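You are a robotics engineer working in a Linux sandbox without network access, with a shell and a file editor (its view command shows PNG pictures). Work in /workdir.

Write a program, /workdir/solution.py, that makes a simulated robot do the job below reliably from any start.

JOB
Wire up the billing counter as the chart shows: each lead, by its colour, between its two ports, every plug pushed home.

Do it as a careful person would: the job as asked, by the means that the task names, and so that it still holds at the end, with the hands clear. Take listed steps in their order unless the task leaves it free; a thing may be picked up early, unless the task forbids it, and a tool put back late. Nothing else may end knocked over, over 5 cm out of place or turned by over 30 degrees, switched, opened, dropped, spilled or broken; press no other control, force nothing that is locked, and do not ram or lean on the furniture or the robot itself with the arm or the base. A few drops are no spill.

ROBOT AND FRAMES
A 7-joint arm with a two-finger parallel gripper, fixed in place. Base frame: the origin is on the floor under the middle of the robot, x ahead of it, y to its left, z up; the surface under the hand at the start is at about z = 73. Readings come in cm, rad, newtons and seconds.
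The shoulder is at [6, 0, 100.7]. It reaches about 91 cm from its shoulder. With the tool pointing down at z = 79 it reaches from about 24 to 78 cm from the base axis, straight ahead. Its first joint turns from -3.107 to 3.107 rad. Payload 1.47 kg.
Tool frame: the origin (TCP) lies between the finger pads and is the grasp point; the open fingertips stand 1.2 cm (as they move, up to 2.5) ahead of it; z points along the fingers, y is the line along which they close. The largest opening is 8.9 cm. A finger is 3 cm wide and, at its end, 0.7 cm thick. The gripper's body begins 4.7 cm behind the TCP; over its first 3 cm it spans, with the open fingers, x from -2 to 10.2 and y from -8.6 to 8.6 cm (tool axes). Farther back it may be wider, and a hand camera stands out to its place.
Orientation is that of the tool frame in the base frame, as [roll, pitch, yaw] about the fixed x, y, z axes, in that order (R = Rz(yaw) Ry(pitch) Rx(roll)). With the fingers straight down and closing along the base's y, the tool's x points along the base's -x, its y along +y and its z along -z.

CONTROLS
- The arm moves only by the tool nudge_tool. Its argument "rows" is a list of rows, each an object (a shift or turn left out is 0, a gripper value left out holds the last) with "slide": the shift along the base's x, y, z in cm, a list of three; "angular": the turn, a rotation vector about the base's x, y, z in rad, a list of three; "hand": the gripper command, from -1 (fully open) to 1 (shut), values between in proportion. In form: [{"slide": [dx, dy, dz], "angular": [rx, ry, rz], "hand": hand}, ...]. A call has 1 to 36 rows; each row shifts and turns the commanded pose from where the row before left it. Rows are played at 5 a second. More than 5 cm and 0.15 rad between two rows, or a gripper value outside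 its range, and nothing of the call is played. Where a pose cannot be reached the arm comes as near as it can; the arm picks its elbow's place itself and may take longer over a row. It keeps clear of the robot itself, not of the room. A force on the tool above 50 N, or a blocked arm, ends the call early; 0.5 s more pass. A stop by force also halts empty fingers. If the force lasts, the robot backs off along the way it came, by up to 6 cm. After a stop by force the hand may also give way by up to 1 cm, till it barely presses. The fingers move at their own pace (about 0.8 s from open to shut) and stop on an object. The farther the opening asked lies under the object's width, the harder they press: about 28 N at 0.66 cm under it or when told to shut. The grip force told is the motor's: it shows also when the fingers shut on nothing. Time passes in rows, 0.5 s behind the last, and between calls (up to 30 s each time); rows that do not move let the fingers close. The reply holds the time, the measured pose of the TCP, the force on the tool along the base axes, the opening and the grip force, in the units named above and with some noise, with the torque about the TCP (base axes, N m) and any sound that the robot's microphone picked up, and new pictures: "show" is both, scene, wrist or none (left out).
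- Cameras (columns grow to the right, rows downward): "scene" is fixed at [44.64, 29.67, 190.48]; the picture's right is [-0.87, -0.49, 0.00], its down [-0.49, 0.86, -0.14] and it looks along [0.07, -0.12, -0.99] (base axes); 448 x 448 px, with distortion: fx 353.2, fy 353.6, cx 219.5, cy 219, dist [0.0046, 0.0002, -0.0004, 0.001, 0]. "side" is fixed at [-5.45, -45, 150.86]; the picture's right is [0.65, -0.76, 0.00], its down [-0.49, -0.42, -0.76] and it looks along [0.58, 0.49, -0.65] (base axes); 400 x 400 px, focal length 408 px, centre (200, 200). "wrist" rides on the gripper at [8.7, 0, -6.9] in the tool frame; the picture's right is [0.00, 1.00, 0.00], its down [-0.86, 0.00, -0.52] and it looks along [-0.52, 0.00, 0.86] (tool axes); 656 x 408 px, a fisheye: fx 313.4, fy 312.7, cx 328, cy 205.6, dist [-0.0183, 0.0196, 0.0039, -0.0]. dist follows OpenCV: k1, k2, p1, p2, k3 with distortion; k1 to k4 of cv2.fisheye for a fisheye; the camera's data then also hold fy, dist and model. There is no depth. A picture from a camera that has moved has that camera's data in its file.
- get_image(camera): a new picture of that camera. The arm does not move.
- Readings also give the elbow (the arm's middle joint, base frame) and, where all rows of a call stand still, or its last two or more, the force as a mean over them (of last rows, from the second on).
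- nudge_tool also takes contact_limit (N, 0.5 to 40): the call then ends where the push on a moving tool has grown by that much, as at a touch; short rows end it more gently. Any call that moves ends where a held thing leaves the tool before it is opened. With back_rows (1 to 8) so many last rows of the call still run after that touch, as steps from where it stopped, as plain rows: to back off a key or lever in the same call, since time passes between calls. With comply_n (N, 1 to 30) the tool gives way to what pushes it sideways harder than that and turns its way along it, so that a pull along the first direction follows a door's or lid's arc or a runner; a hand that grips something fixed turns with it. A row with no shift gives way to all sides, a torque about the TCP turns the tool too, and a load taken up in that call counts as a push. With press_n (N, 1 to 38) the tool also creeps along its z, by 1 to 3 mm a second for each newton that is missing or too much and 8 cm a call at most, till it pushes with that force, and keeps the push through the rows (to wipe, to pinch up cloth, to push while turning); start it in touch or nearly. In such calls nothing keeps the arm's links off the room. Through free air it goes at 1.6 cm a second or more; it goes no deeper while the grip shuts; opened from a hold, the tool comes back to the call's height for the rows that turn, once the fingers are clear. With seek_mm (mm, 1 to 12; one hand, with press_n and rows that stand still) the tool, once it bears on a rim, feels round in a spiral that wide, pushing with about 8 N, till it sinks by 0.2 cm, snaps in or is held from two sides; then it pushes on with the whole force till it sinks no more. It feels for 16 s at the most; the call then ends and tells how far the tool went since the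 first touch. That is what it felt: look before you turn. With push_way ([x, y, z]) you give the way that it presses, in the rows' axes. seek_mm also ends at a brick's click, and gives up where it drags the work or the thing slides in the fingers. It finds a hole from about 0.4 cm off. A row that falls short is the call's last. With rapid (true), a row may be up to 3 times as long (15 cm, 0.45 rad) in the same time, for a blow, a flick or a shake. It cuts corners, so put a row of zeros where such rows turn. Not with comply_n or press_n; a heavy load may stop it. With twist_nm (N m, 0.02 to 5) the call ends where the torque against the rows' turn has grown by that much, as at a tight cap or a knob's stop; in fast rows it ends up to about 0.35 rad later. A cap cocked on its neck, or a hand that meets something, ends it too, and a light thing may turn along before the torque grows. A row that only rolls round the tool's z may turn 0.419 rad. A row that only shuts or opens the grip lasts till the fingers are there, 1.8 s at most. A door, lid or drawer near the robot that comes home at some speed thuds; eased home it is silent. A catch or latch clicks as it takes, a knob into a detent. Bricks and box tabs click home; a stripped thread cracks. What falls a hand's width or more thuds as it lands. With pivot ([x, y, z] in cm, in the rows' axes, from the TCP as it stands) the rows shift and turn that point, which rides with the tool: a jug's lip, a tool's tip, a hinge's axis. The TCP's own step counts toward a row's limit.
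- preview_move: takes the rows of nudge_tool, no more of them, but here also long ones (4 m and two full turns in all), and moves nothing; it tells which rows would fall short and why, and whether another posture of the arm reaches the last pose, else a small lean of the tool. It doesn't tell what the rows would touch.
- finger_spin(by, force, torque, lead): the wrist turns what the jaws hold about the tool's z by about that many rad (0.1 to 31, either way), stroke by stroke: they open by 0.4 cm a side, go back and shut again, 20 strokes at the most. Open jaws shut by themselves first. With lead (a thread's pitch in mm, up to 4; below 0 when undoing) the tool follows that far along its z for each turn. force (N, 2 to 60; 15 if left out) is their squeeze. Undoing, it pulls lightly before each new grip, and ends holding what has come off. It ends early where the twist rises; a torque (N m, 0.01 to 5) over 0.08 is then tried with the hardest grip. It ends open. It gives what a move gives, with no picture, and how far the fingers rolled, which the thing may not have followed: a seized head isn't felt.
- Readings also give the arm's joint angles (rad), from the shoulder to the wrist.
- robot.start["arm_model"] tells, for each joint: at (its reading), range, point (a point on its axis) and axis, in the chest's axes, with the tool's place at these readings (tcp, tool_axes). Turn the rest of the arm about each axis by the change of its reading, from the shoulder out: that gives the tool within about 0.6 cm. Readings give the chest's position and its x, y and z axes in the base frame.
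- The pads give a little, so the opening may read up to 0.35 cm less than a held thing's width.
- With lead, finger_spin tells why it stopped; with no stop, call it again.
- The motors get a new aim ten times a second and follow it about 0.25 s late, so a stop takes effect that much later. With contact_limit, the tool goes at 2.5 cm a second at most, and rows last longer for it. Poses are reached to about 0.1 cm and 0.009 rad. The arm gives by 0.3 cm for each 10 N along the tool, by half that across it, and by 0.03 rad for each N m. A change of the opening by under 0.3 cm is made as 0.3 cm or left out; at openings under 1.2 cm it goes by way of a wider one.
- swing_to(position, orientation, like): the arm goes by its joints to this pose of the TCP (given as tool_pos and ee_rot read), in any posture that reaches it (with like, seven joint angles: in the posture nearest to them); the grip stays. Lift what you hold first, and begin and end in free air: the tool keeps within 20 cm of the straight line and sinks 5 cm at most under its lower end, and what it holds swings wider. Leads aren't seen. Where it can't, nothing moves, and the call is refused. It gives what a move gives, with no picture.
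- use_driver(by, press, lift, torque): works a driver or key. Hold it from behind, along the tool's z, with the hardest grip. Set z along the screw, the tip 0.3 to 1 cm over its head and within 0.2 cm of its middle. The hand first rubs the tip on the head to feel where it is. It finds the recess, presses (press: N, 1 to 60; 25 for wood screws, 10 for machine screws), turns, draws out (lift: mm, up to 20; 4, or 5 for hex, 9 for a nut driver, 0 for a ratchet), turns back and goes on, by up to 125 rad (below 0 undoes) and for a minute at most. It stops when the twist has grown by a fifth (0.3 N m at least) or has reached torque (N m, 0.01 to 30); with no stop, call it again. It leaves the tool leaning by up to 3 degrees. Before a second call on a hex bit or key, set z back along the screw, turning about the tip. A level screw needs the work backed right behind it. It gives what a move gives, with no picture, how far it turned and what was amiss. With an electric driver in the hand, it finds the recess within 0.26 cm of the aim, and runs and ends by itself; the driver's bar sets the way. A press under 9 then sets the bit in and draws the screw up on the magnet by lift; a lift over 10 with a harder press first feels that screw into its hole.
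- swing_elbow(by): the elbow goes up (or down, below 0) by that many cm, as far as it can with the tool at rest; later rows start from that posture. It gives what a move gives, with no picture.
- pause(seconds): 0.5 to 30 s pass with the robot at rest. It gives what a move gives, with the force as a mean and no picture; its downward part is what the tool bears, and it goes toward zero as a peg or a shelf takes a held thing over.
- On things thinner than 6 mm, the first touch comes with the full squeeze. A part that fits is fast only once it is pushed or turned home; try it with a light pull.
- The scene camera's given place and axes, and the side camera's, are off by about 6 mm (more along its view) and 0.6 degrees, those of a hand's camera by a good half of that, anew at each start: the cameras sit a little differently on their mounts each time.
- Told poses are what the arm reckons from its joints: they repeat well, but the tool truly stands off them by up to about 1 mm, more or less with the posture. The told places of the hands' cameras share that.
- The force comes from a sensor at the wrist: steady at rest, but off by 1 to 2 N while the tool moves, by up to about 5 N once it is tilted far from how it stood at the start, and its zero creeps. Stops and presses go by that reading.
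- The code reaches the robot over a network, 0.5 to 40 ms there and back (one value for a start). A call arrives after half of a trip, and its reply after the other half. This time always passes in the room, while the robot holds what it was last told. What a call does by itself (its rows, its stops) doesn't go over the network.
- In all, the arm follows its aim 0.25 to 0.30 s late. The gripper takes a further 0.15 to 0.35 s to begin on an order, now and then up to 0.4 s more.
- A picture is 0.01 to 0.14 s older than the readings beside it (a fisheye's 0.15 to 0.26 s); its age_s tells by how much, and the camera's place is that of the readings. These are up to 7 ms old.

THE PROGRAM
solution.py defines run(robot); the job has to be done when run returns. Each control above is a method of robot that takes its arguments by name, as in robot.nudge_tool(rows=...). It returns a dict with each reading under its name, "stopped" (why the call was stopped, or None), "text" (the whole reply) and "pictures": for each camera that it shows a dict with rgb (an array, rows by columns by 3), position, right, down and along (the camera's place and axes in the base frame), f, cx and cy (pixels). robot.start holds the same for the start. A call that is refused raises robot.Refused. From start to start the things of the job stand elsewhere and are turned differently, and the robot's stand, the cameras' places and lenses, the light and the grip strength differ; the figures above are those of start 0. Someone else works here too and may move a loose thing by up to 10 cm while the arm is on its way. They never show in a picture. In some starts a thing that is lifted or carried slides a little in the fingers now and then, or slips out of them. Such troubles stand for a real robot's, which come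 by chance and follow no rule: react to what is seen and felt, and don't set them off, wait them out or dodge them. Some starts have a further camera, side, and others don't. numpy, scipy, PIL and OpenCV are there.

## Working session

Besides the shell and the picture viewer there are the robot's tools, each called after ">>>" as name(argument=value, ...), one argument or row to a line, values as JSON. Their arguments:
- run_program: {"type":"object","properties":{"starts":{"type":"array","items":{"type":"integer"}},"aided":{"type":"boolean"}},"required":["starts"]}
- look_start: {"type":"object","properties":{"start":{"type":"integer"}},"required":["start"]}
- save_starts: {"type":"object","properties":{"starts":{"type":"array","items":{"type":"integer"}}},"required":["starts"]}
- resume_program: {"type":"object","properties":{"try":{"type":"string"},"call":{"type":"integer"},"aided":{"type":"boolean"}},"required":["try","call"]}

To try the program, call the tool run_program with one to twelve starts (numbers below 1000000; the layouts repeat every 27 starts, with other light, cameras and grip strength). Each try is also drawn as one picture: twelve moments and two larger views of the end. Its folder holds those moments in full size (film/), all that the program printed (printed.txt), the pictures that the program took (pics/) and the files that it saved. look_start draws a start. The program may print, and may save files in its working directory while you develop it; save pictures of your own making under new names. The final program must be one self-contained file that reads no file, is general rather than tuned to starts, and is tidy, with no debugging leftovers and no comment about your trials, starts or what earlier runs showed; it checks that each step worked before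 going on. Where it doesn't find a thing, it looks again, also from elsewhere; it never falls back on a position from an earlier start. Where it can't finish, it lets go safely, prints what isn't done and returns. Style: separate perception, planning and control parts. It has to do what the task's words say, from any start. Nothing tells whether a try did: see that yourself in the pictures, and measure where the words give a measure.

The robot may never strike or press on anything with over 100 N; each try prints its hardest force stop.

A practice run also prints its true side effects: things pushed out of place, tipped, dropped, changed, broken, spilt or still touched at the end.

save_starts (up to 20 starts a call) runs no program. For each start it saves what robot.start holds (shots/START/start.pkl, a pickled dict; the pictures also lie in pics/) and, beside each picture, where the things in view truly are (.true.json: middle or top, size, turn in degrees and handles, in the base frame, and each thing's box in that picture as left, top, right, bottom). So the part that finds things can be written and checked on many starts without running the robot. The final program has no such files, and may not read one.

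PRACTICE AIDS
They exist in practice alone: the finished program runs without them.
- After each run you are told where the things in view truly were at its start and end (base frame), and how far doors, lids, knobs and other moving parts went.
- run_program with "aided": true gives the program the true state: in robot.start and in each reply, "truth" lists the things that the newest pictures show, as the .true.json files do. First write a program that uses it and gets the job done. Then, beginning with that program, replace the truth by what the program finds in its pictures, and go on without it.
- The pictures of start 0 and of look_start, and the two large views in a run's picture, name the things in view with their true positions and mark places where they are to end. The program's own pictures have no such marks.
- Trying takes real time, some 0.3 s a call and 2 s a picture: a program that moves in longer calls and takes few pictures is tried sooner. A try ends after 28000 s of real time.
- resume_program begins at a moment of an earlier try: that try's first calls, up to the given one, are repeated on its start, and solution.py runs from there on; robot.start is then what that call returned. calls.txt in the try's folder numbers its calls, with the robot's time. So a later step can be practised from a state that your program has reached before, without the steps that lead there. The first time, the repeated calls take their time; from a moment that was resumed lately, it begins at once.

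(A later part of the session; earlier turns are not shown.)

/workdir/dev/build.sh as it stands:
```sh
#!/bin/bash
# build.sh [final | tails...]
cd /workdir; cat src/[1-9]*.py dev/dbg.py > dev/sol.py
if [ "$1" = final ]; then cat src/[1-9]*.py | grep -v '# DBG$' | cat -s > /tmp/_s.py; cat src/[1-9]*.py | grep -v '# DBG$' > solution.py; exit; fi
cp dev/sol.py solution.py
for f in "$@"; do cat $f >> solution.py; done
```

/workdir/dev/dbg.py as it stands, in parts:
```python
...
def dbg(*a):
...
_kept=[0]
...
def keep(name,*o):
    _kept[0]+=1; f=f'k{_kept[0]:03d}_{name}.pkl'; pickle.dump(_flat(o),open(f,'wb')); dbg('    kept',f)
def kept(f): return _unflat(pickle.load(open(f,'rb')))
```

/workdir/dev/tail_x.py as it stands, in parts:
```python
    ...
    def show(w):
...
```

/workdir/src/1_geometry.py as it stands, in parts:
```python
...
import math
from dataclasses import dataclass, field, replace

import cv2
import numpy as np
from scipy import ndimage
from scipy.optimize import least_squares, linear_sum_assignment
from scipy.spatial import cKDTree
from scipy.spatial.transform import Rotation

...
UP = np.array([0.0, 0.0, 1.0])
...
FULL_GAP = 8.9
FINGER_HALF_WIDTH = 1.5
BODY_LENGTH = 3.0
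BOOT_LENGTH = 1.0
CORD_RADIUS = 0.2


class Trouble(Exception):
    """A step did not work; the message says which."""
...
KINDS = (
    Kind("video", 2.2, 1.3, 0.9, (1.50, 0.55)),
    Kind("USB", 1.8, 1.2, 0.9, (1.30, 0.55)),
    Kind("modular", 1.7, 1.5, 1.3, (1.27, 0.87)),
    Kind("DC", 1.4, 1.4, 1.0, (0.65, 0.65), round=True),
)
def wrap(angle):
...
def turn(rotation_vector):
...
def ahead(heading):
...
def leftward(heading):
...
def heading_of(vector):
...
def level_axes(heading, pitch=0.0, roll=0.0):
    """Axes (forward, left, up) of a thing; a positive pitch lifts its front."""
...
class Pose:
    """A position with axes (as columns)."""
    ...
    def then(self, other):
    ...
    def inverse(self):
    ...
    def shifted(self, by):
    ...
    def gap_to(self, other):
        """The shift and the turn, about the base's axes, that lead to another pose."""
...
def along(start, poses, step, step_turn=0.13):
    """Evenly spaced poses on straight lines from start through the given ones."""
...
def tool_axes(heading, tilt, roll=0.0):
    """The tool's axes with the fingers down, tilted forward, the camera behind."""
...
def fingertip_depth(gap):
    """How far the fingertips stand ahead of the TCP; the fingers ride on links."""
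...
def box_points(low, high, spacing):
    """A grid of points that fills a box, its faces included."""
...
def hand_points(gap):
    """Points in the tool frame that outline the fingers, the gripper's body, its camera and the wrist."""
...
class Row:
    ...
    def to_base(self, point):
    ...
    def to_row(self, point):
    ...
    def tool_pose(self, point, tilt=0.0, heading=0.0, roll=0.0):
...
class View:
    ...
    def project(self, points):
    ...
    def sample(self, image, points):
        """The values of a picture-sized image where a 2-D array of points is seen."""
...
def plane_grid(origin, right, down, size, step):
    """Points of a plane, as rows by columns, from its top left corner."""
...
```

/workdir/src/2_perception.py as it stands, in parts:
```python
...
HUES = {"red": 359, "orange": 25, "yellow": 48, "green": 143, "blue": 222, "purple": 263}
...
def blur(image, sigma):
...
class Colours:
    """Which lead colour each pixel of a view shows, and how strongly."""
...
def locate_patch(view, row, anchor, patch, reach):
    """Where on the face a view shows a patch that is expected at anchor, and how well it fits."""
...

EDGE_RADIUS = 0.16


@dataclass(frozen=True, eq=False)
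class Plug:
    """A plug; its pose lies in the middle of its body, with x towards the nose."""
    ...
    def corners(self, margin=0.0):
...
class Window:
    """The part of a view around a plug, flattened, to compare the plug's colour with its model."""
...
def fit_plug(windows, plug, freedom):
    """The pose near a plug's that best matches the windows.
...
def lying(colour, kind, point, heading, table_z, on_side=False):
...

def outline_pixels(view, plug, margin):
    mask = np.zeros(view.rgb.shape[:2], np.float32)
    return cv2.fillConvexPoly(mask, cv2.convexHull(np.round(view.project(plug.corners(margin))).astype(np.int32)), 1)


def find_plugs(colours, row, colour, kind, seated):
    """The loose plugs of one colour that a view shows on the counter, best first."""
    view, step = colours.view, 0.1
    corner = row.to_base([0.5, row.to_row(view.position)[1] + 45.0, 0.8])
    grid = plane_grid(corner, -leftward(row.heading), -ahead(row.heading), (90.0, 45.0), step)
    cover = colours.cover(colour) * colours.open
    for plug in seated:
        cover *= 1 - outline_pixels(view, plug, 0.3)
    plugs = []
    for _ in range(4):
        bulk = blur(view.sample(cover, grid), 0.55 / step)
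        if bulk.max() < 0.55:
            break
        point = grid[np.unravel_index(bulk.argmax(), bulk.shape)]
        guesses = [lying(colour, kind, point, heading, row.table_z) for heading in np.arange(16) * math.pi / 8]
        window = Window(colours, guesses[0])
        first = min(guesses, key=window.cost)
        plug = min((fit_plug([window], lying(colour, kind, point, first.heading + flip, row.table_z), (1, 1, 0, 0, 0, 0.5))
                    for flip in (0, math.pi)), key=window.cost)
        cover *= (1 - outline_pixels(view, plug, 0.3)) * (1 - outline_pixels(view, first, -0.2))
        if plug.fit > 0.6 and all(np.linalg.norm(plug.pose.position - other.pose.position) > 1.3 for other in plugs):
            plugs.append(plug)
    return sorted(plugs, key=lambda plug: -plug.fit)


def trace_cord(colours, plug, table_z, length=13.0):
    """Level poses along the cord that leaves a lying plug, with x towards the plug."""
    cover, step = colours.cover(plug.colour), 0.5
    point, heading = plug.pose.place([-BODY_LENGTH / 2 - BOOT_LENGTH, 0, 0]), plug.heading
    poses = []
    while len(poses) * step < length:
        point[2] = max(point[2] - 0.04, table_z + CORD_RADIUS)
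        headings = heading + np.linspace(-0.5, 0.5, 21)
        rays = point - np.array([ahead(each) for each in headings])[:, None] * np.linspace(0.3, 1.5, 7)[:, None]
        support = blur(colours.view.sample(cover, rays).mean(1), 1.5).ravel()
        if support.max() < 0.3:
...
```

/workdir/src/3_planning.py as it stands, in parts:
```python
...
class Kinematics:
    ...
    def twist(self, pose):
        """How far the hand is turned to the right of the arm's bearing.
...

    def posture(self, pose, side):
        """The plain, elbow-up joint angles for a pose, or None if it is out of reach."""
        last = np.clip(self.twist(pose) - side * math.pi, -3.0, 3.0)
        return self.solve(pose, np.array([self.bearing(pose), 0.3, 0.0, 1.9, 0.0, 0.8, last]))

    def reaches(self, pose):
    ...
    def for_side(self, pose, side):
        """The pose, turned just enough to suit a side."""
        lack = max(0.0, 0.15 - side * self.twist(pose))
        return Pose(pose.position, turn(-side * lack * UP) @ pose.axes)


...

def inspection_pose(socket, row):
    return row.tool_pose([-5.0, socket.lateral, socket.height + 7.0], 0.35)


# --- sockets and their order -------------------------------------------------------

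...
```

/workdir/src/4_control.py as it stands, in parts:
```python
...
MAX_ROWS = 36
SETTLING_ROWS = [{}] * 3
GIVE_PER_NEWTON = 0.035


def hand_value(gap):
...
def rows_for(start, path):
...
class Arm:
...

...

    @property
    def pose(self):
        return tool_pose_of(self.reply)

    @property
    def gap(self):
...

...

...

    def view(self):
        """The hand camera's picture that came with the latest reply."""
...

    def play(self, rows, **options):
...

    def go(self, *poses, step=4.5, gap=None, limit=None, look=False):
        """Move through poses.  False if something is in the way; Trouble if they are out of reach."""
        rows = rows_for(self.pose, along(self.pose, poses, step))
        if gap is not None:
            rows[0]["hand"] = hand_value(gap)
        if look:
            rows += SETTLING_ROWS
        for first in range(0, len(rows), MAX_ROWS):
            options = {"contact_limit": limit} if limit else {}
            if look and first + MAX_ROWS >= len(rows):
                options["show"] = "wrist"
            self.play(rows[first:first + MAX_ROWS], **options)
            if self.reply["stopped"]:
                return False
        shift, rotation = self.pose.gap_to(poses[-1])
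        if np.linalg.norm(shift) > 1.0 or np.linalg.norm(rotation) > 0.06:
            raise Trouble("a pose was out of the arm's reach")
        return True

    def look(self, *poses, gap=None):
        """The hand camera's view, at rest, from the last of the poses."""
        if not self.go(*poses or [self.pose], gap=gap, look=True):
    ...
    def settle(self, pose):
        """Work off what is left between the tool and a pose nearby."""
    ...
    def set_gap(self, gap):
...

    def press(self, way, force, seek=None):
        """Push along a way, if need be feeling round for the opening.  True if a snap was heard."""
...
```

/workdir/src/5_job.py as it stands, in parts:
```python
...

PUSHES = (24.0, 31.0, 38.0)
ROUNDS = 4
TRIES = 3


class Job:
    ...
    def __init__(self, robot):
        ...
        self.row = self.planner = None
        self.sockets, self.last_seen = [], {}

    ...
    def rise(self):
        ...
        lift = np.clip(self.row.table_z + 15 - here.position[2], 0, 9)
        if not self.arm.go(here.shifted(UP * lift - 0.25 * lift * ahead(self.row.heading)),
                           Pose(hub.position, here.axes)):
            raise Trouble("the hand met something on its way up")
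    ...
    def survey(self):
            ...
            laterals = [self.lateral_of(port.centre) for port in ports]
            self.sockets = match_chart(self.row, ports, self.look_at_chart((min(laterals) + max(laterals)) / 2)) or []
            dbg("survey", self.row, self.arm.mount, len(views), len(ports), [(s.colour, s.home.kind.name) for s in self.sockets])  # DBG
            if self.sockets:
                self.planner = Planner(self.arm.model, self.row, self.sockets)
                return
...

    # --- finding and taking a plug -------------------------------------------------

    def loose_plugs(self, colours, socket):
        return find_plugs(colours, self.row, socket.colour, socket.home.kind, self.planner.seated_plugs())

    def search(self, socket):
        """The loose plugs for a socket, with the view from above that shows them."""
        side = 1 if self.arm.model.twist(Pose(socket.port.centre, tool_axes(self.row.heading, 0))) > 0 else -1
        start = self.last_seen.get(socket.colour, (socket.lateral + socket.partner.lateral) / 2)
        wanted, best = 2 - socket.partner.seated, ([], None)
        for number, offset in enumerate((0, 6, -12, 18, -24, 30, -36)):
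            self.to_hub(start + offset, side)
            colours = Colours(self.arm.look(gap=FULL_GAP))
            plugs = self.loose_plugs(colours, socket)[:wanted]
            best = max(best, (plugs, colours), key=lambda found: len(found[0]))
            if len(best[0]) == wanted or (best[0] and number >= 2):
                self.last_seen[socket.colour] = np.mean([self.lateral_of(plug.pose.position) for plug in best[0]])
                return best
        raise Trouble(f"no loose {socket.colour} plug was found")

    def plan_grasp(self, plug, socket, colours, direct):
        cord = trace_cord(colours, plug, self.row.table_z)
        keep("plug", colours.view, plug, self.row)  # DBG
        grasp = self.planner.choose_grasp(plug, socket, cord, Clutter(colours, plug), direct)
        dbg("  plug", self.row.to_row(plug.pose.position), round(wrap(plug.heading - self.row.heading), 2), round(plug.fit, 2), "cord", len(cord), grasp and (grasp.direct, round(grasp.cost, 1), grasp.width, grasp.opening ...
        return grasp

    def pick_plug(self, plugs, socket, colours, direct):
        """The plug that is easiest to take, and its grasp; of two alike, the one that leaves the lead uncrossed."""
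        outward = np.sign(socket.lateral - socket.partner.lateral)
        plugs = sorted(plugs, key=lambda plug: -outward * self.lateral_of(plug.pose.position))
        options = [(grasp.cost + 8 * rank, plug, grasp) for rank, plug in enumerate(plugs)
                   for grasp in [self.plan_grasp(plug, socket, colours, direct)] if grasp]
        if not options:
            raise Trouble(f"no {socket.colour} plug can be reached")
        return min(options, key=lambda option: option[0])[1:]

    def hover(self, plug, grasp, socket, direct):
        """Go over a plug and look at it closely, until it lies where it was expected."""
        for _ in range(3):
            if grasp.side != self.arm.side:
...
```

View /workdir/tmp/s.png

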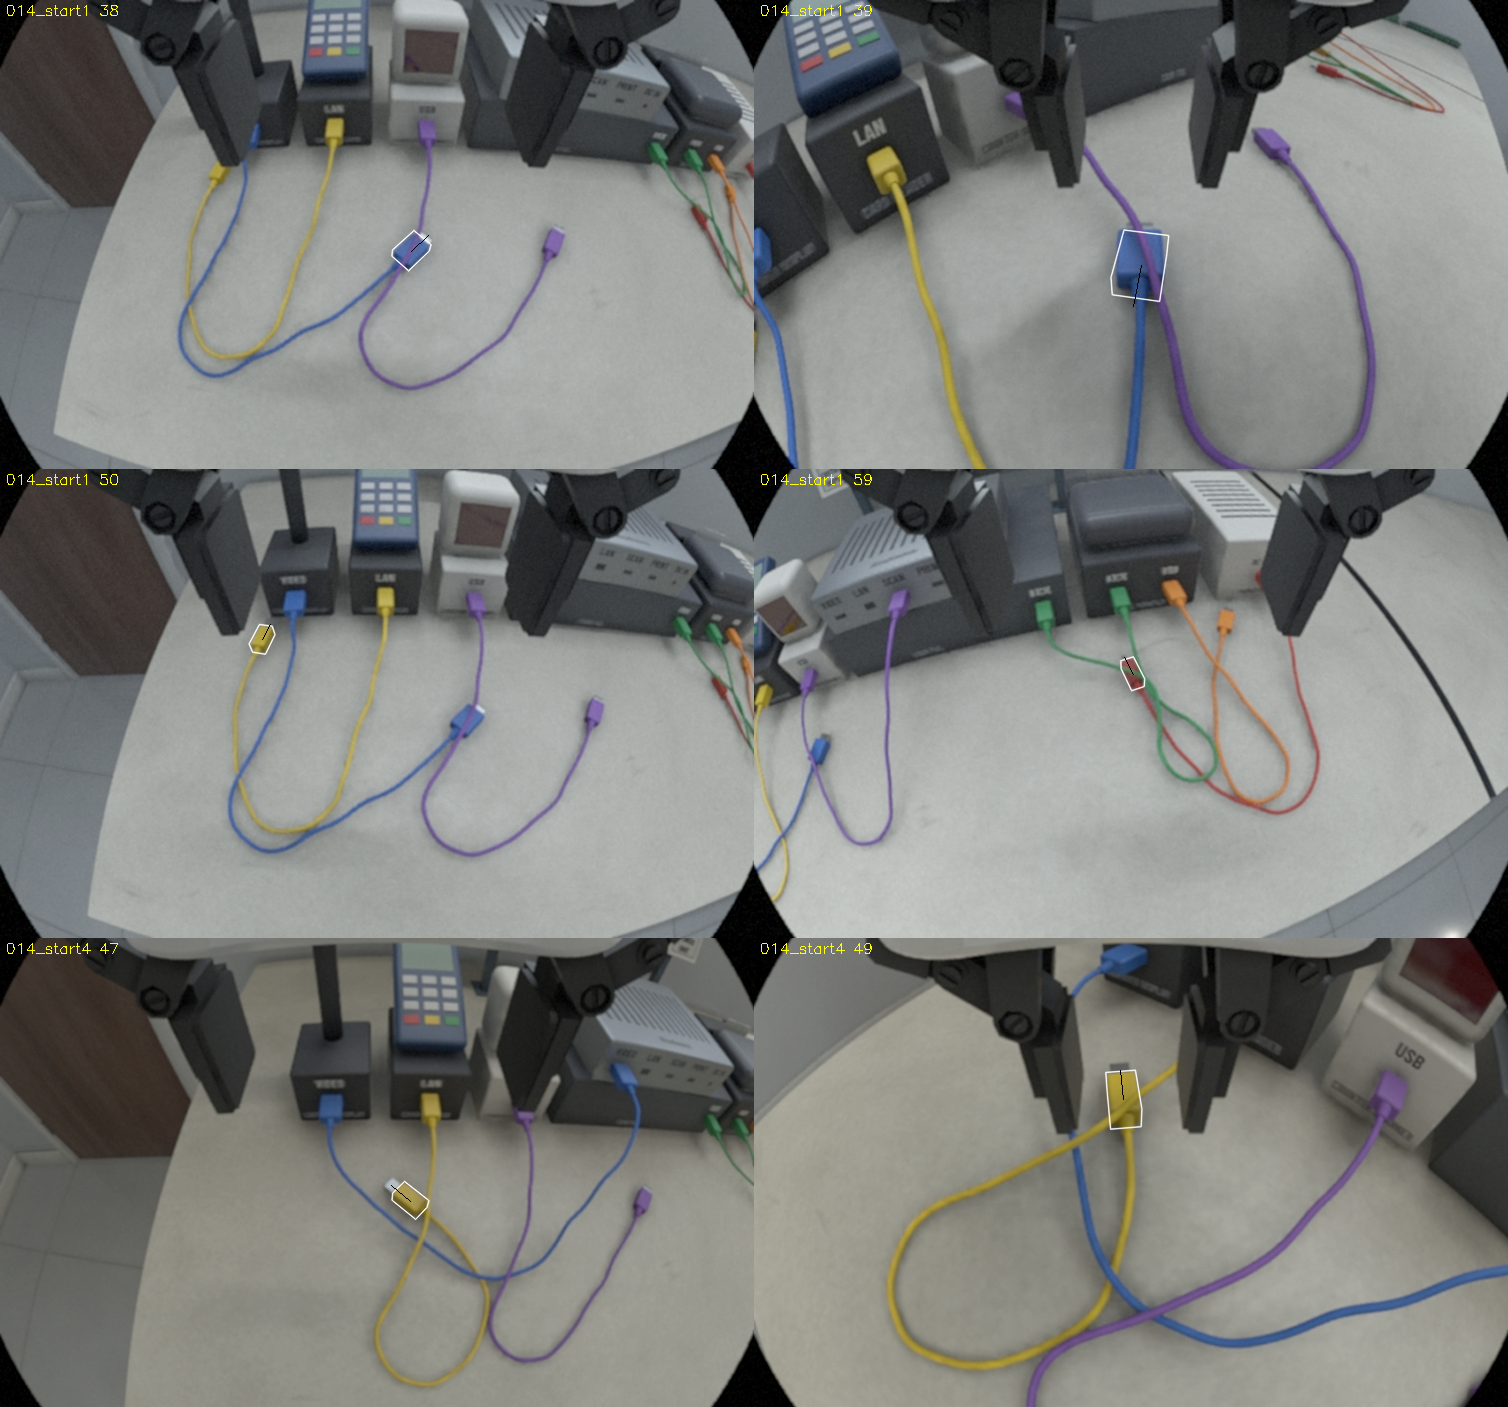

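```bash
cd /workdir; python3 - <<'E'
p='src/2_perception.py'; s=open(p).read()
i=s.index('def outline_pixels(')
s=s[:i]+'''def outline_pixels(view, plug, margin):
    mask = np.zeros(view.rgb.shape[:2], np.float32)
    return cv2.fillConvexPoly(mask, cv2.convexHull(np.round(view.project(plug.corners(margin))).astype(np.int32)), 1)


def trace_cord(colours, plug, table_z, length=13.0):
    """Level poses along the cord that leaves a lying plug, with x towards the plug."""
    cover, step = colours.cover(plug.colour) + 0.3 * colours.others(plug.colour), 0.5
    point, heading = plug.pose.place([-BODY_LENGTH / 2 - BOOT_LENGTH, 0, 0]), plug.heading
    poses = []
    while len(poses) * step < length:
        point[2] = max(point[2] - 0.04, table_z + CORD_RADIUS)
        headings = heading + np.linspace(-0.4, 0.4, 17)
        rays = point - np.array([ahead(each) for each in headings])[:, None] * np.linspace(0.3, 1.8, 9)[:, None]
        support = blur(colours.view.sample(cover, rays).mean(1), 1.5).ravel()
        if support.max() < 0.35:
            break
        heading = headings[support.argmax()]
        point = point - step * ahead(heading)
        poses.append(Pose(point.copy(), level_axes(heading)))
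    return poses


def fit_lying(colours, guess, table_z):
    """The plug that lies near a guess, either way round."""
    window = Window(colours, guess)
    fits = [fit_plug([window], lying(guess.colour, guess.kind, guess.pose.position, guess.heading + flip, table_z),
                     (1, 1, 0, 0, 0, 0.5)) for flip in (0, math.pi)]
    return min(fits, key=lambda plug: window.cost(plug) - 0.05 * len(trace_cord(colours, plug, table_z, 3.0)))


def find_plugs(colours, row, colour, kind, seated):
    """The loose plugs of one colour that a view shows on the counter, best first."""
    view, step = colours.view, 0.1
    corner = row.to_base([0.5, row.to_row(view.position)[1] + 45.0, 0.8])
    grid = plane_grid(corner, -leftward(row.heading), -ahead(row.heading), (90.0, 45.0), step)
    cover = colours.cover(colour) * colours.open
    uncovered = 1 - 0.7 * blur(view.sample(colours.others(colour), grid), 0.55 / step)
    for plug in seated:
        cover *= 1 - outline_pixels(view, plug, 0.3)
    plugs = []
    for _ in range(4):
        bulk = blur(view.sample(cover, grid), 0.55 / step) / uncovered
        if bulk.max() < 0.55:
            break
        point = grid[np.unravel_index(bulk.argmax(), bulk.shape)]
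        guesses = [lying(colour, kind, point, heading, row.table_z) for heading in np.arange(16) * math.pi / 8]
        guess = min(guesses, key=Window(colours, guesses[0]).cost)
        plug = fit_lying(colours, guess, row.table_z)
        cover *= (1 - outline_pixels(view, plug, 0.3)) * (1 - outline_pixels(view, guess, -0.2))
        if plug.fit > 0.6 and all(np.linalg.norm(plug.pose.position - other.pose.position) > 1.3 for other in plugs):
            plugs.append(plug)
    return sorted(plugs, key=lambda plug: -plug.fit)


def find_clutter(views, plug, cord, table_z):
    """Points over the counter near a plug that other plugs and cords take up.

    A point is taken if all the views that see it show the same colour there.  Where only one view
    sees it, its height can't be told, and what shows is taken to lie on the counter.
    """
    points = box_points([-16, -9, 0.2], [6, 9, 8.0], 0.22)
    points = Pose(np.array([*plug.pose.position[:2], table_z]), level_axes(plug.heading)).place(points)
    own, bits = list(HUES).index(plug.colour), np.full(len(points), 255, np.uint8)
    witnesses = np.zeros(len(points), int)
    for colours in views:
        view, image = colours.view, np.zeros(colours.index.shape, np.uint8)
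        itself = outline_pixels(view, plug, 0.25)
        for spot in [plug.pose.shifted(-2.0 * plug.pose.axes[:, 0])] + cord:
            radius = 0.55 * view.focal[0] / np.linalg.norm(spot.position - view.position)
            cv2.circle(itself, np.round(view.project(spot.position)).astype(int).tolist(), round(radius), 1, -1)
        for index, colour in enumerate(HUES):
            image |= np.uint8(colours.mask(colour) * (1 - itself * (index == own))) << index
        columns, rows = np.clip(np.round(view.project(points)).astype(int), 0, np.array(image.shape[::-1]) - 1).T
        seen = colours.open[rows, columns] > 0
        bits, witnesses = np.where(seen, bits & image[rows, columns], bits), witnesses + seen
        points, bits, witnesses = points[bits > 0], bits[bits > 0], witnesses[bits > 0]
    return points[(witnesses > 1) | ((witnesses == 1) & (points[:, 2] < table_z + 0.7))]


def bare_share(colours, points):
    """The part of some points on the counter that a view shows to be bare; those it can't see count half."""
    return float(colours.view.sample(np.where(colours.open > 0, colours.index < 0, 0.5).astype(np.float32), points[None]).mean())


def fit_held(colours, plug):
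    """Where a plug sits between the fingers, in which it may have slid down or pitched."""
    return fit_plug([Window(colours, plug, gripped=True)], plug, (0, 0.1, 0.3, 0, 0.05, 0))


def fit_seated(colours, plug):
    """How far out of its port a plug seems to stand, and how well the view agrees that it is there."""
    found = fit_plug([Window(colours, plug)], plug, (0.5, 0.1, 0, 0, 0, 0.05))
    return -plug.pose.local(found.pose.position)[0], found.fit
'''
open(p,'w').write(s)

p='src/3_planning.py'; s=open(p).read()
s=s.replace('''    def posture(self, pose, side):
        """The plain, elbow-up joint angles for a pose, or None if it is out of reach."""
        last = np.clip(self.twist(pose) - side * math.pi, -3.0, 3.0)
''','''    def wind(self, pose, side):
        """How far the last joint is from its end stop in a side's posture; below zero the elbow has to help."""
        return (side * self.twist(pose) + 1.5) % (2 * math.pi) - 1.5

    def posture(self, pose, side):
        """The plain, elbow-up joint angles for a pose, or None if it is out of reach."""
        last = side * max(self.wind(pose, side) - math.pi, -3.0)
''')
s=s.replace("lack = max(0.0, 0.15 - side * self.twist(pose))","lack = max(0.0, 0.15 - self.wind(pose, side))")
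s=s.replace('''def inspection_pose(socket, row):
    return row.tool_pose([-5.0, socket.lateral, socket.height + 7.0], 0.35)''','''def inspection_pose(row, socket):
    return row.tool_pose([-5.5, socket.lateral, socket.height + 7.0], 0.4)''')
i=s.index('# --- sockets and their order')
s=s[:i]+'''# --- leads and their order -------------------------------------------------------

@dataclass(eq=False)
class Socket:
    """A port that the chart gives a colour, with the plug as it is to sit in it.

    seen_out is how far out its plug seemed to stand just after it had snapped in.
    """
    port: Port
    home: Plug
    lateral: float
    height: float
    seated: bool = False
    seen_out: float = 0.0

    def plug_pose(self, out):
        """The pose of a plug that is lined up with the port and stands some way out of it."""
        return self.home.pose.shifted(-out * self.home.pose.axes[:, 0])


@dataclass(eq=False)
class Lead:
    """A lead with its two sockets, the left one first, and its loose plugs as they were last seen."""
    colour: str
    kind: Kind
    sockets: list
    loose: list = field(default_factory=list)
    tries: int = 0

    @property
    def empty(self):
        return [socket for socket in self.sockets if not socket.seated]

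    def remember(self, plugs):
        """Note newly seen plugs, and keep old ones only for those that were not seen."""
        def apart(old):
            return min((np.linalg.norm(old.pose.position - new.pose.position) for new in plugs), default=0.0)

        self.loose = (plugs + sorted(self.loose, key=apart, reverse=True))[:len(self.empty)]


def match_chart(row, ports, chart):
    """The leads that the chart asks for, or an empty list if the ports don't match it."""
    ports = sorted(ports, key=lambda port: -row.to_row(port.centre)[1])
    heights = np.array([port.centre[2] for port in ports])
    upper = heights > (heights.min() + heights.max()) / 2
    if [upper.sum(), (~upper).sum()] != [len(tier) for tier in chart]:
        return []
    tiers = {True: iter(chart[0]), False: iter(chart[1])}
    colours = [next(tiers[bool(high)]) for high in upper]
    leads = []
    for colour in dict.fromkeys(colours):
        ends = [port for port, each in zip(ports, colours) if each == colour]
        kind = KINDS[np.prod([port.outlines for port in ends], 0).argmax()]
        homes = [Plug(colour, kind, Pose(port.centre - BODY_LENGTH / 2 * ahead(row.heading), row.axes)) for port in ends]
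        leads.append(Lead(colour, kind, [Socket(port, home, *row.to_row(port.centre)[1:])
                                         for port, home in zip(ends, homes)]))
    return leads


def covering_risk(lead, leads, row):
    """Roughly how many loose plugs of other leads the loop of a lead will lie on once it is plugged in."""
    left, right = (socket.lateral for socket in lead.sockets)
    angles = np.linspace(0, math.pi, 40)
    depth = (CORD_LENGTH - 0.65 * (left - right)) / 2
    loop = np.column_stack([-3 - depth * np.sin(angles).clip(0) ** 0.7,
                            (left + right) / 2 + (left - right) / 2 * np.cos(angles)])
    places = [row.to_row(plug.pose.position)[:2] for other in leads if other is not lead for plug in other.loose]
    return sum(math.exp(-np.sum((loop - place) ** 2, 1).min() / 4.0 ** 2) for place in places)


def next_lead(leads, row):
    """The lead to work on: one that is half done, else the one that will bury least; hard ones wait their turn."""
    return min((lead for lead in leads if lead.empty), default=None,
               key=lambda lead: (lead.tries // 3, len(lead.empty), covering_risk(lead, leads, row)))


def pairing_cost(lead, plug, socket, row):
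    """The cost of taking a plug to a socket first, if that crosses the lead or drapes it over its other plug."""
    others = [row.to_row(each.pose.position)[1] for each in lead.loose if each is not plug]
    if not others:
        return 0.0
    away = np.sign(row.to_row(plug.pose.position)[1] - others[0])
    crossed = (away > 0) != (socket is lead.sockets[0])
    return 9.0 * crossed + float(np.clip(8.0 - away * (socket.lateral - others[0]), 0, 8))


# --- grasps and carrying -------------------------------------------------------------

TILTS = (0.25, 0.34, 0.43, 0.52)
WIND_RANGE = (-0.3, 3.6)
CORRIDOR = -8.0
STANDOFF = 2.7
HOVER = 6.0


@dataclass(frozen=True, eq=False)
class Grasp:
    """Where and how wide to grip.  Only a direct grasp is fit to push the plug into its port."""
    spot: Pose
    tool: Pose
    opening: float
    width: float
    direct: bool
    cost: float
    side: int = 0

    def crowding(self, clutter):
        """How much of the clutter, in square cm as seen from above, the fingers would come down on or enclose."""
        local = self.spot.local(clutter)
        inside = (np.abs(local[:, 0]) < FINGER_HALF_WIDTH + 0.15) & (np.abs(local[:, 1]) < self.opening / 2 + 0.65)
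        return len(np.unique(clutter[inside, :2].round(2), axis=0)) * CLUTTER_STEP ** 2


def grasp_at(spot, table_z, tilt, width, spare, direct, cost):
    """A grasp with the middle of the fingertips over a level spot, along its x, and just clear of the counter."""
    axes = tool_axes(heading_of(spot.axes[:, 0]), tilt)
    tip = np.array([*spot.position[:2], table_z + min(0.15, width / 6) + FINGER_HALF_WIDTH * math.sin(tilt)])
    return Grasp(spot, Pose(tip - axes[:, 2] * fingertip_depth(width), axes), width + spare, width, direct, cost)


def possible_grasps(plug, cord, table_z):
    """Grasps on a lying plug's body, from behind or from the front, and on its cord."""
    level, width = Pose(plug.pose.position, level_axes(plug.heading)), plug.kind.width
    for spare, narrow in ((1.6, 0.0), (0.9, 0.6)):
        for back, tilt in itertools.product((0.6, 1.0, 1.4), TILTS):
            spot = level.shifted(-(back - (tilt - TILTS[0])) * level.axes[:, 0])
            yield grasp_at(spot, table_z, tilt, width, spare, True, narrow + back + 3 * tilt)
        for back, tilt, flip in itertools.product((-1.8, -0.9, 0.0, 0.9, 2.0), (0.0, 0.25, 0.5), (0.0, math.pi)):
            spot = Pose(level.place([-back, 0, 0]), level_axes(plug.heading + flip))
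            yield grasp_at(spot, table_z, tilt, width, spare, False, 6 + narrow + abs(back) + abs(tilt - 0.2) + flip)
    for (index, spot), tilt in itertools.product(list(enumerate(cord))[3::2], (0.0, 0.2)):
        yield grasp_at(spot, table_z, tilt, 2 * CORD_RADIUS, 1.2, False, 11 + 0.15 * index + tilt)


def centred(held):
    """A plug's pose in the tool frame once the pads have squared it up between them."""
    forward = held.axes[:, 0] * [1, 0, 1]
    forward /= np.linalg.norm(forward)
    left = np.array([0.0, 1.0, 0.0])
    return Pose(held.position * [1, 0, 1], np.column_stack([forward, left, np.cross(forward, left)]))


class Planner:
    """Chooses grasps and ways that the arm can reach and that keep the hand off the devices."""

    def __init__(self, model, row, leads):
        self.model, self.row = model, row
        self.sockets = [socket for lead in leads for socket in lead.sockets]

    def seated_plugs(self):
        return [socket.home for socket in self.sockets if socket.seated]

    def clearance(self, tool, gap, rise=0.0):
        """How far the hand stays from the devices and the seated plugs, also on a way up by rise."""
        hand = tool.place(hand_points(gap))
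        room = -self.row.to_row(hand)[:, 0].max()
        for plug in self.seated_plugs():
            local = plug.pose.local(hand) + [BOOT_LENGTH / 2, 0, 0]
            local[:, 2] -= np.clip(local[:, 2], -rise, 0)
            half = np.array([BODY_LENGTH + BOOT_LENGTH, plug.kind.width, plug.kind.height]) / 2
            room = min(room, (np.abs(local) - half).max(1).min())
        return room

    def suits(self, tool, side):
        return WIND_RANGE[0] < self.model.wind(tool, side) < WIND_RANGE[1] and self.model.reaches(tool)

    def side_for(self, tools):
        """The side that suits all the poses best, or 0 if none does."""
        def strain(side):
            winds = [self.model.wind(tool, side) for tool in tools]
            return max(0.1 - min(winds), max(winds) - math.pi)

        side = min((1, -1), key=strain)
        return side if all(self.suits(tool, side) for tool in tools) else 0

    def choose_grasp(self, plug, socket, cord, clutter):
        """The cheapest grasp on a lying plug that is free and within reach, or None."""
        grasps = []
        for grasp in possible_grasps(plug, cord, self.row.table_z):
            crowding = grasp.crowding(clutter)
            grasps.append(replace(grasp, cost=grasp.cost + 15 * (crowding > 0.15) + 8 * crowding))
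        grasps += [replace(grasp, direct=False, cost=grasp.cost + 4.5) for grasp in grasps if grasp.direct]
        for grasp in sorted(grasps, key=lambda grasp: grasp.cost):
            tools = [grasp.tool, grasp.tool.shifted(UP * HOVER)]
            if grasp.direct:
                tools.append(socket.plug_pose(-0.3).then(plug.pose.inverse()).then(grasp.tool))
            side = self.clearance(grasp.tool, grasp.opening, 15.0) > 0.35 and self.side_for(tools)
            if side:
                return replace(grasp, side=side)
        return None

    def within_reach(self, pose):
        """The pose, drawn in towards the shoulder as far as the arm needs."""
        for _ in range(20):
            if self.model.reaches(pose):
                break
            pose = pose.shifted(-1.5 * ahead(self.model.bearing(pose)))
        return pose

    def way_to(self, start, goal, side):
        """Poses that take the empty hand over the cords, turn it the way its side allows, and lower it to a goal."""
        shift, rotation = start.gap_to(goal)
        if np.linalg.norm(shift) < 4.0 and np.linalg.norm(rotation) < 0.5:
            return [goal]
        ends = []
        for pose in (start, goal):
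            into, left, height = self.row.to_row(pose.position)
            away = max(0.0, 3.0 - self.clearance(pose, FULL_GAP))
            ends.append(self.within_reach(Pose(self.row.to_base([into - away, left, max(height, 16.0)]), pose.axes)))
        change = side * (self.model.wind(ends[0], side) - self.model.wind(ends[1], side))
        if abs(change) > 1.0:
            into, left, height = self.row.to_row(ends[1].position)
            place = self.row.to_base([min(into, -14.0), left, height])
            ends[1:1] = [self.within_reach(Pose(place, axes)) for axes in (turn(UP * change / 2) @ start.axes, goal.axes)]
        return ends + [goal]

    def can_push(self, socket, held):
        """Whether a plug that is held like this can be pushed all the way home."""
        tool = socket.plug_pose(0.0).then(held.inverse())
        return self.clearance(tool, socket.home.kind.width) > 0.15 and self.model.reaches(tool)

    def carrying_way(self, start, socket):
        """Poses that take a plug up, along the row above the cords, and before a socket."""
        goal = socket.plug_pose(socket.home.kind.nose + STANDOFF)
        begin, end = self.row.to_row(start.position), self.row.to_row(goal.position)
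        low, high = sorted((begin[1], end[1]))
        height = 1.5 + max(each.height for each in self.sockets
                           if each is socket or (each.seated and low - 8 < each.lateral < high + 8))
        return [start.shifted(UP * 2.0),
                Pose(self.row.to_base([min(begin[0], CORRIDOR), begin[1], height]), start.axes),
                Pose(self.row.to_base([CORRIDOR, end[1], height]), goal.axes), goal]

    def free_spot(self, plug, lead, grasp, overview):
        """The tool's pose for putting a plug down where it lies clear and faces the row, or None."""
        here = self.row.to_row(plug.pose.position)
        laterals = [socket.lateral for socket in self.sockets]
        anchors = [socket.lateral for socket in lead.sockets if socket.seated]
        pad = box_points([-4.5, -3.0, 0.3], [3.5, 3.0, 0.3], 0.3)
        spots = []
        for into, left in itertools.product(np.arange(-23, -8, 1.5), np.arange(min(laterals), max(laterals), 1.5)):
            shift = math.hypot(into - here[0], left - here[1])
            if 3 < shift < 22 and all(math.hypot(into, left - anchor) < 0.7 * CORD_LENGTH for anchor in anchors):
                bare = bare_share(overview, self.row.to_base(pad + [into, left, 0]))
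                cost = 150 * (1 - bare) + 0.25 * shift + 0.1 * abs(left - lead.empty[0].lateral)
                spots.append((cost + 0.5 * max(0.0, into - here[0]), self.row.to_base([into, left, here[2]])))
        for part in (1.0, 0.7, 0.4, 0.0):
            for _, point in sorted(spots, key=lambda spot: spot[0])[:25]:
                bearing = wrap(heading_of(point - self.model.shoulder) - self.row.heading)
                change = wrap(self.row.heading + np.clip(bearing, -0.4, 0.4) - plug.heading)
                tool = Pose(point, turn(UP * part * change) @ plug.pose.axes).then(plug.pose.inverse()).then(grasp.tool)
                if self.clearance(tool, grasp.opening, 15.0) > 1.0 and self.suits(tool, grasp.side):
                    return tool
        return None
'''
open(p,'w').write(s)

p='src/1_geometry.py'; s=open(p).read()
s=s.replace("CORD_RADIUS = 0.2\n","CORD_RADIUS = 0.2\nCORD_LENGTH = 45.0\n")
open(p,'w').write(s)
p='src/2_perception.py'; s=open(p).read()
s=s.replace("EDGE_RADIUS = 0.16\n","EDGE_RADIUS = 0.16\nCLUTTER_STEP = 0.22\n").replace("[6, 9, 8.0], 0.22)","[6, 9, 8.0], CLUTTER_STEP)")
open(p,'w').write(s)

p='src/4_control.py'; s=open(p).read()
s=s.replace("GIVE_PER_NEWTON = 0.035\n","")
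i=s.index('    def go(self'); j=s.index('    def look(self')
s=s[:i]+'''    def go(self, *poses, step=4.5, gap=None, limit=None, look=False):
        """Move through poses.  False if something is in the way; Trouble if they are out of reach."""
        for way in (poses, poses[-1:]):
            rows = rows_for(self.pose, along(self.pose, way, step)) + SETTLING_ROWS * look
            if gap is not None:
                rows[0]["hand"] = hand_value(gap)
            for first in range(0, len(rows), MAX_ROWS):
                options = {"contact_limit": limit} if limit else {}
                if look and first + MAX_ROWS >= len(rows):
                    options["show"] = "wrist"
                self.play(rows[first:first + MAX_ROWS], **options)
                if self.reply["stopped"]:
                    return False
            shift, rotation = self.pose.gap_to(poses[-1])
            if np.linalg.norm(shift) < 0.5 and np.linalg.norm(rotation) < 0.05:
                return True
            if np.linalg.norm(shift) > 3.0:
                break
        raise Trouble("a pose was out of the arm's reach")

'''+s[j:]
i=s.index('    def press(self')
s=s[:i]+'''    def press(self, way, force, axes, tip):
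        """Push a held tip along a way, giving way sideways but keeping the tool's axes.  True if it snaps."""
        rotation = self.pose.gap_to(Pose(self.pose.position, axes))[1]
        self.play([{"slide": (0.01 * way).tolist(), "angular": (rotation / 8).tolist()}] * 8, press_n=force,
                  push_way=way.tolist(), comply_n=2, pivot=(self.pose.axes @ tip).tolist())
        return self.snapped

    def seek(self, way, width):
        """Feel round for an opening with a light push.  True if the held tip has sunk into one."""
        self.play([{}] * 8, press_n=14, push_way=way.tolist(), seek_mm=width)
        return "it sank" in (self.reply["stopped"] or "")
'''
s=s.replace('''    def view(self):''','''    @property
    def snapped(self):
        return "heard: snap" in self.reply["text"]

    def view(self):''')
open(p,'w').write(s)

p='src/5_job.py'; s=open(p).read()
s=s.replace('''PUSHES = (24.0, 31.0, 38.0)
ROUNDS = 4
TRIES = 5
''','''PUSHES = (20.0, 26.0, 32.0, 38.0)
MAX_TRIES = 14
''')
s=s.replace("self.sockets, self.last_seen = [], {}","self.leads = []")
s=s.replace('''        if not self.arm.go(here.shifted(UP * lift - 0.25 * lift * ahead(self.row.heading)),
                           Pose(hub.position, here.axes)):''','''        if not self.arm.go(here.shifted(UP * lift - 0.25 * lift * ahead(self.arm.model.bearing(here))),
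                           self.arm.model.for_side(Pose(hub.position, here.axes), self.arm.side)):''')
s=s.replace("self.sockets = match_chart(self.row, ports, self.look_at_chart((min(laterals) + max(laterals)) / 2)) or []","self.leads = match_chart(self.row, ports, self.look_at_chart((min(laterals) + max(laterals)) / 2))")
s=s.replace("[(s.colour, s.home.kind.name) for s in self.sockets]","[s.kind.name[:3] for s in self.leads]").replace('dbg("survey", self.row,','dbg("survey", round(self.row.heading, 3), round(self.row.distance, 2),')
s=s.replace('''            if self.sockets:
                self.planner = Planner(self.arm.model, self.row, self.sockets)''','''            if self.leads:
                self.planner = Planner(self.arm.model, self.row, self.leads)''')
i=s.index('    # --- finding and taking a plug')
s=s[:i]+'''    # --- finding and taking a plug -------------------------------------------------

    def loose_plugs(self, colours, lead):
        return find_plugs(colours, self.row, lead.colour, lead.kind, self.planner.seated_plugs())[:len(lead.empty)]

    def overview(self, lateral):
        """Look down on the counter and note where the loose plugs lie."""
        self.to_hub(lateral, 1 if lateral > self.lateral_of(self.arm.model.shoulder) else -1)
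        colours = Colours(self.arm.look(gap=FULL_GAP))
        found = {lead: self.loose_plugs(colours, lead) for lead in self.leads if lead.empty}
        for lead, plugs in found.items():
            lead.remember(plugs)
        return colours, found

    def search(self, lead):
        """Find a lead's loose plugs, and return the view from above that shows them."""
        start = np.mean([self.lateral_of(plug.pose.position) for plug in lead.loose]
                        or [socket.lateral for socket in lead.sockets]) + 3.0 * (lead.tries % 3 - 1)
        best = [], None
        for number, offset in enumerate((0, 7, -12, 18, -24, 30, -36)):
            colours, found = self.overview(start + offset)
            best = max(best, (found[lead], colours), key=lambda option: len(option[0]))
            if len(best[0]) == len(lead.empty) or (best[0] and number >= 2):
                lead.loose = best[0]
                return best[1]
        raise Trouble(f"no loose {lead.colour} plug was found")

    def plan_grasp(self, plug, socket, views):
        cord = max((trace_cord(colours, plug, self.row.table_z) for colours in reversed(views)), key=len)
        clutter = find_clutter(views, plug, cord, self.row.table_z)
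        grasp = self.planner.choose_grasp(plug, socket, cord, clutter)
        dbg("  plug", self.row.to_row(plug.pose.position)[:2], round(wrap(plug.heading - self.row.heading), 2), round(plug.fit, 2), "cord", len(cord), "->", round(socket.lateral), grasp and f"{'direct' if grasp.direct else 'ASIDE'} cost {grasp.cost:.1f} at {plug.pose.local(grasp.spot.position)[0]:.1f} w{grasp.width} o{grasp.opening:.1f} side {grasp.side} tilt {math.acos(-grasp.tool.axes[2, 2]):.2f}", "k", keep("plug", views[-1].view, plug, grasp, clutter))  # DBG
        return grasp

    def choose_move(self, lead, overview):
        """Which plug of a lead to take to which socket, and with what grasp."""
        options = [(grasp.cost + pairing_cost(lead, plug, socket, self.row), plug, socket, grasp)
                   for plug, socket in itertools.product(lead.loose, lead.empty)
                   for grasp in [self.plan_grasp(plug, socket, [overview])] if grasp]
        if not options:
            raise Trouble(f"no {lead.colour} plug can be reached")
        return min(options, key=lambda option: option[0])[1:]

    def hover(self, grasp):
        if grasp.side != self.arm.side:
            self.to_hub(self.lateral_of(grasp.tool.position), grasp.side)
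        way = self.planner.way_to(self.arm.pose, grasp.tool.shifted(UP * HOVER), grasp.side)
        return Colours(self.arm.look(*way, gap=max(grasp.opening, 3.5)))

    def approach(self, plug, socket, grasp, overview):
        """Go over a plug, and correct its pose and the grasp by what close views show."""
        views = [overview]
        for _ in range(3):
            views.append(self.hover(grasp))
            seen = fit_lying(views[-1], plug, self.row.table_z)
            if seen.fit < 0.55 or np.linalg.norm(seen.pose.position - plug.pose.position) > 1.5:
                if len(views) > 2 and not grasp.direct:
                    return plug, grasp
                raise Trouble(f"the {plug.colour} plug was not where it had been seen")
            plug, planned, grasp = seen, grasp, self.plan_grasp(seen, socket, views)
            if grasp is None:
                raise Trouble(f"the {plug.colour} plug can't be reached")
            shift, rotation = planned.tool.gap_to(grasp.tool)
            if grasp.side == self.arm.side and np.linalg.norm(shift) < 2.5 and np.linalg.norm(rotation) < 0.4:
                return plug, grasp
        self.hover(grasp)
        return plug, grasp

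    def grip(self, grasp):
        """Lower the fingers round a plug or its cord and shut them."""
        self.arm.go(grasp.tool.shifted(UP * 3.0), gap=grasp.opening, limit=10)
        self.arm.go(grasp.tool, step=0.6, limit=6)
        short = self.arm.pose.position[2] - grasp.tool.position[2]
        if short > 0.45:
            raise Trouble("the fingers came down on something")
        self.arm.settle(grasp.tool.shifted(UP * (short + 0.08 if self.arm.reply["stopped"] else 0.0)))
        self.arm.set_gap(0.0)
        if abs(self.arm.gap - grasp.width) > (0.14 if grasp.direct else 0.7) or self.arm.gap < 0.12:
            raise Trouble("the fingers did not close on the plug as planned")

    def carry(self, tools):
        """Take what the fingers hold through some poses of the tool."""
        width = self.arm.gap
        arrived = self.arm.go(*map(self.planner.within_reach, tools[:-1]), tools[-1], step=2.0, limit=9)
        if self.arm.gap < width - 0.25:
            raise Trouble("the plug slipped out of the fingers")
        if not arrived:
            raise Trouble("the lead caught on something")

    def lay_aside(self, plug, lead, grasp, overview):
        """Draw a plug that can't be used as it lies out to a better place."""
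        tool = self.planner.free_spot(plug, lead, grasp, overview)
        if tool is None:
            raise Trouble("there was no room to put a plug down")
        dbg("  aside to", self.row.to_row(tool.then(grasp.tool.inverse()).then(plug.pose).position))  # DBG
        self.grip(grasp)
        drawn = grasp.tool.shifted(UP * 2.5 - 2.0 * ahead(self.row.heading))
        self.carry([grasp.tool.shifted(UP), drawn, drawn.shifted(UP * 2), tool.shifted(UP * 4.5 + ahead(self.row.heading))])
        keep("aside", self.arm.look())  # DBG
        self.arm.go(tool.shifted(UP * 0.2), step=0.8, limit=5)
        self.arm.set_gap(grasp.opening)

    # --- plugging in -------------------------------------------------------------------

    def line_up(self, socket, held):
        """Look at the held plug and its port: the plug's pose in the tool frame, and the port's offset."""
        nose = [BODY_LENGTH / 2 + socket.home.kind.nose, 0, 0]
        view = self.arm.look(socket.plug_pose(socket.home.kind.nose + STANDOFF).then(held.inverse()))
        plug = fit_held(Colours(view), replace(socket.home, pose=self.arm.pose.then(held)))
        change = self.arm.pose.then(held).inverse().then(plug.pose)
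        drop, pitch = change.place(nose)[2], math.asin(change.axes[2, 0])
        anchor, fit = locate_patch(view, self.row, socket.port.anchor, socket.port.patch, 0.5)
        dbg("  held", change.position[1:], f"drop {drop:.2f} pitch {pitch:.2f} fit {plug.fit:.2f} port", ((anchor - socket.port.anchor) @ self.row.axes)[1:], round(fit, 2), "k", keep("held", view, plug))  # DBG
        if plug.fit < 0.4 or abs(drop) > 0.9 or abs(pitch) > 0.4:
            raise Trouble("the plug sits badly between the fingers")
        if abs(drop) < 0.25 and abs(pitch) < 0.15:
            change = Pose(change.position * [0, 1, 0], np.eye(3))
        return held.then(change), (anchor - socket.port.anchor if fit > 0.5 else np.zeros(3))

    def standing_out(self, socket, held):
        out = -socket.home.pose.local(self.arm.pose.place(held.position))
        dbg("  out", out, self.arm.force, "seek" if "sank" in str(self.arm.reply["stopped"]) else "", "SNAP" * self.arm.snapped)  # DBG
        return out[0]

    def push_in(self, socket, held, seek):
        """From just before the port, find its mouth and push harder and harder.  True if the plug snaps home."""
        nose, forward = socket.home.kind.nose, ahead(self.row.heading)
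        press = partial(self.arm.press, forward, axes=socket.home.pose.then(held.inverse()).axes,
                        tip=held.place([BODY_LENGTH / 2 + nose, 0, 0]))
        home = press(10.0)
        entered = home or self.standing_out(socket, held) < nose - 0.25
        if not entered:
            sank = self.arm.seek(forward, seek)
            home = self.arm.snapped
            entered = self.standing_out(socket, held) < nose - 0.25 or sank
        home = home or (entered and any(press(force) for force in PUSHES))
        self.standing_out(socket, held)  # DBG
        press(1.0)
        return home

    def insert(self, socket, held):
        """Bring the held plug's nose into its port and push it home."""
        nose = socket.home.kind.nose
        for seek in (4, 6, 8):
            held, offset = self.line_up(socket, held)
            if not self.planner.can_push(socket, held):
                break
            entry = socket.plug_pose(nose + 0.3).shifted(offset).then(held.inverse())
            self.arm.go(entry, step=1.0)
            self.arm.settle(entry)
            if self.push_in(socket, held, seek):
                return
            self.arm.go(self.arm.pose.shifted(-(nose + 0.5) * ahead(self.row.heading)), step=0.5)
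        raise Trouble(f"a {socket.home.colour} plug did not go into its port")

    def inspect(self, socket):
        """Look at a port from close by: how far out its plug seems to stand, or None if it isn't there."""
        tool = self.planner.within_reach(inspection_pose(self.row, socket))
        out, fit = fit_seated(Colours(self.arm.look(self.arm.model.for_side(tool, self.arm.side))), socket.home)
        dbg("  seated", round(out, 2), round(fit, 2), "k", keep("seated", self.arm.view(), socket.home))  # DBG
        return out if fit > 0.5 and out < 1.0 else None

    def connect(self, lead):
        """One try: take a loose plug and either plug it in or lay it ready for the next try."""
        overview = self.search(lead)
        plug, socket, grasp = self.choose_move(lead, overview)
        plug, grasp = self.approach(plug, socket, grasp, overview)
        if not grasp.direct:
            self.lay_aside(plug, lead, grasp, overview)
            return
        self.grip(grasp)
        held = centred(self.arm.pose.inverse().then(plug.pose))
        self.carry([pose.then(held.inverse()) for pose in self.planner.carrying_way(plug.pose, socket)])
        self.insert(socket, held)
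        self.arm.set_gap(grasp.width + 1.0)
        self.arm.go(self.arm.pose.shifted(-2.5 * self.arm.pose.axes[:, 2]), step=1.0)
        out = self.inspect(socket)
        if out is not None:
            socket.seated, socket.seen_out, lead.tries = True, out, 0
            lead.loose = sorted(lead.loose, key=lambda each: -np.linalg.norm(each.pose.position - plug.pose.position))[:-1]

    def let_go(self):
        """Put down whatever the fingers hold, and open them."""
        if self.arm.reply["grasp_force"] > 5 and self.arm.gap > 0.12:
            into, left, height = self.row.to_row(self.arm.pose.position)
            if height > 4.0:
                self.arm.go(Pose(self.row.to_base([min(into, -11.0), left, height]), self.arm.pose.axes), limit=8)
                self.arm.go(self.arm.pose.shifted(-UP * (height - 3.1)), step=1.0, limit=5)
            self.arm.set_gap(self.arm.gap + 1.2)

    def wire(self):
        laterals = [socket.lateral for socket in self.planner.sockets]
        for lateral in np.linspace(max(laterals), min(laterals), 5)[1:-1][::self.arm.side]:
            self.overview(lateral)
        while (lead := next_lead(self.leads, self.row)) and lead.tries < MAX_TRIES:
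            lead.tries += 1
            dbg("socket", lead.colour, len(lead.empty), "try", lead.tries, self.arm.reply["time_s"])  # DBG
            try:
                self.connect(lead)
            except Trouble as trouble:
                dbg("TROUBLE", trouble)  # DBG
                self.let_go()


def run(robot):
    job = Job(robot)
    try:
        job.survey()
        job.wire()
        job.rise()
    except (Trouble, robot.Refused) as trouble:
        print(f"Stopped: {trouble}.")
    missing = [f"{len(lead.empty)} {lead.colour}" for lead in job.leads if lead.empty]
    print("Plugs that are not home: " + ", ".join(missing) if missing else "All plugs are home.")
'''
s=s.replace("MAX_TRIES = 14","MAX_TRIES = 6")
open(p,'w').write(s)
p='src/1_geometry.py'; s=open(p).read()
s=s.replace("from dataclasses import dataclass, field, replace\n","from dataclasses import dataclass, field, replace\nfrom functools import partial\n").replace("least_squares, linear_sum_assignment","least_squares").replace("from scipy.spatial import cKDTree\n","")
open(p,'w').write(s)
p='dev/dbg.py'; s=open(p).read()
s=s.replace("dbg('    kept',f)","return _kept[0]")
open(p,'w').write(s)
E
cat > dev/sm.py <<'E'
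import sys,glob,re
# one line per start: sequence of tries
for d in sorted(glob.glob(f'/workdir/runs/{sys.argv[1]}_start*'),key=lambda d:int(d.split('start')[1])):
    try: L=open(d+'/log.txt').read().split('\n')
    except: print(d,'no log'); continue
    out=[]
    for l in L:
        if l.startswith('survey'): out.append('S'+l.split(']')[1].split('[')[0].strip().replace(' ','/'))
        if l.startswith('socket'): out.append(' '+l.split()[1][:2])
        if l.startswith('  aside'): out.append('~')
        if l.startswith('  held'): out.append('.' if abs(float(l.split('drop')[1].split()[0]))<.25 else '%')
        if l.startswith('  out') and 'seek' in l: out.append('s')
        if l.startswith('  out') and 'SNAP' in l: out.append(str(round(sum(float(x)**2 for x in l.split('[')[2].split(']')[0].split())**.5)))
        if l.startswith('  seated'): out.append('+')
        if l.startswith('NOTE'): out.append('{'+l[5:]+'}')
        if l.startswith('TROUBLE'): out.append('!('+' '.join(l.split()[-3:])+')')
    print(d.split('start')[1],''.join(out))
E
bash dev/build.sh; python3 -c "import sys; sys.path.insert(0,'dev'); import sol"
```

```text
(no output)
```

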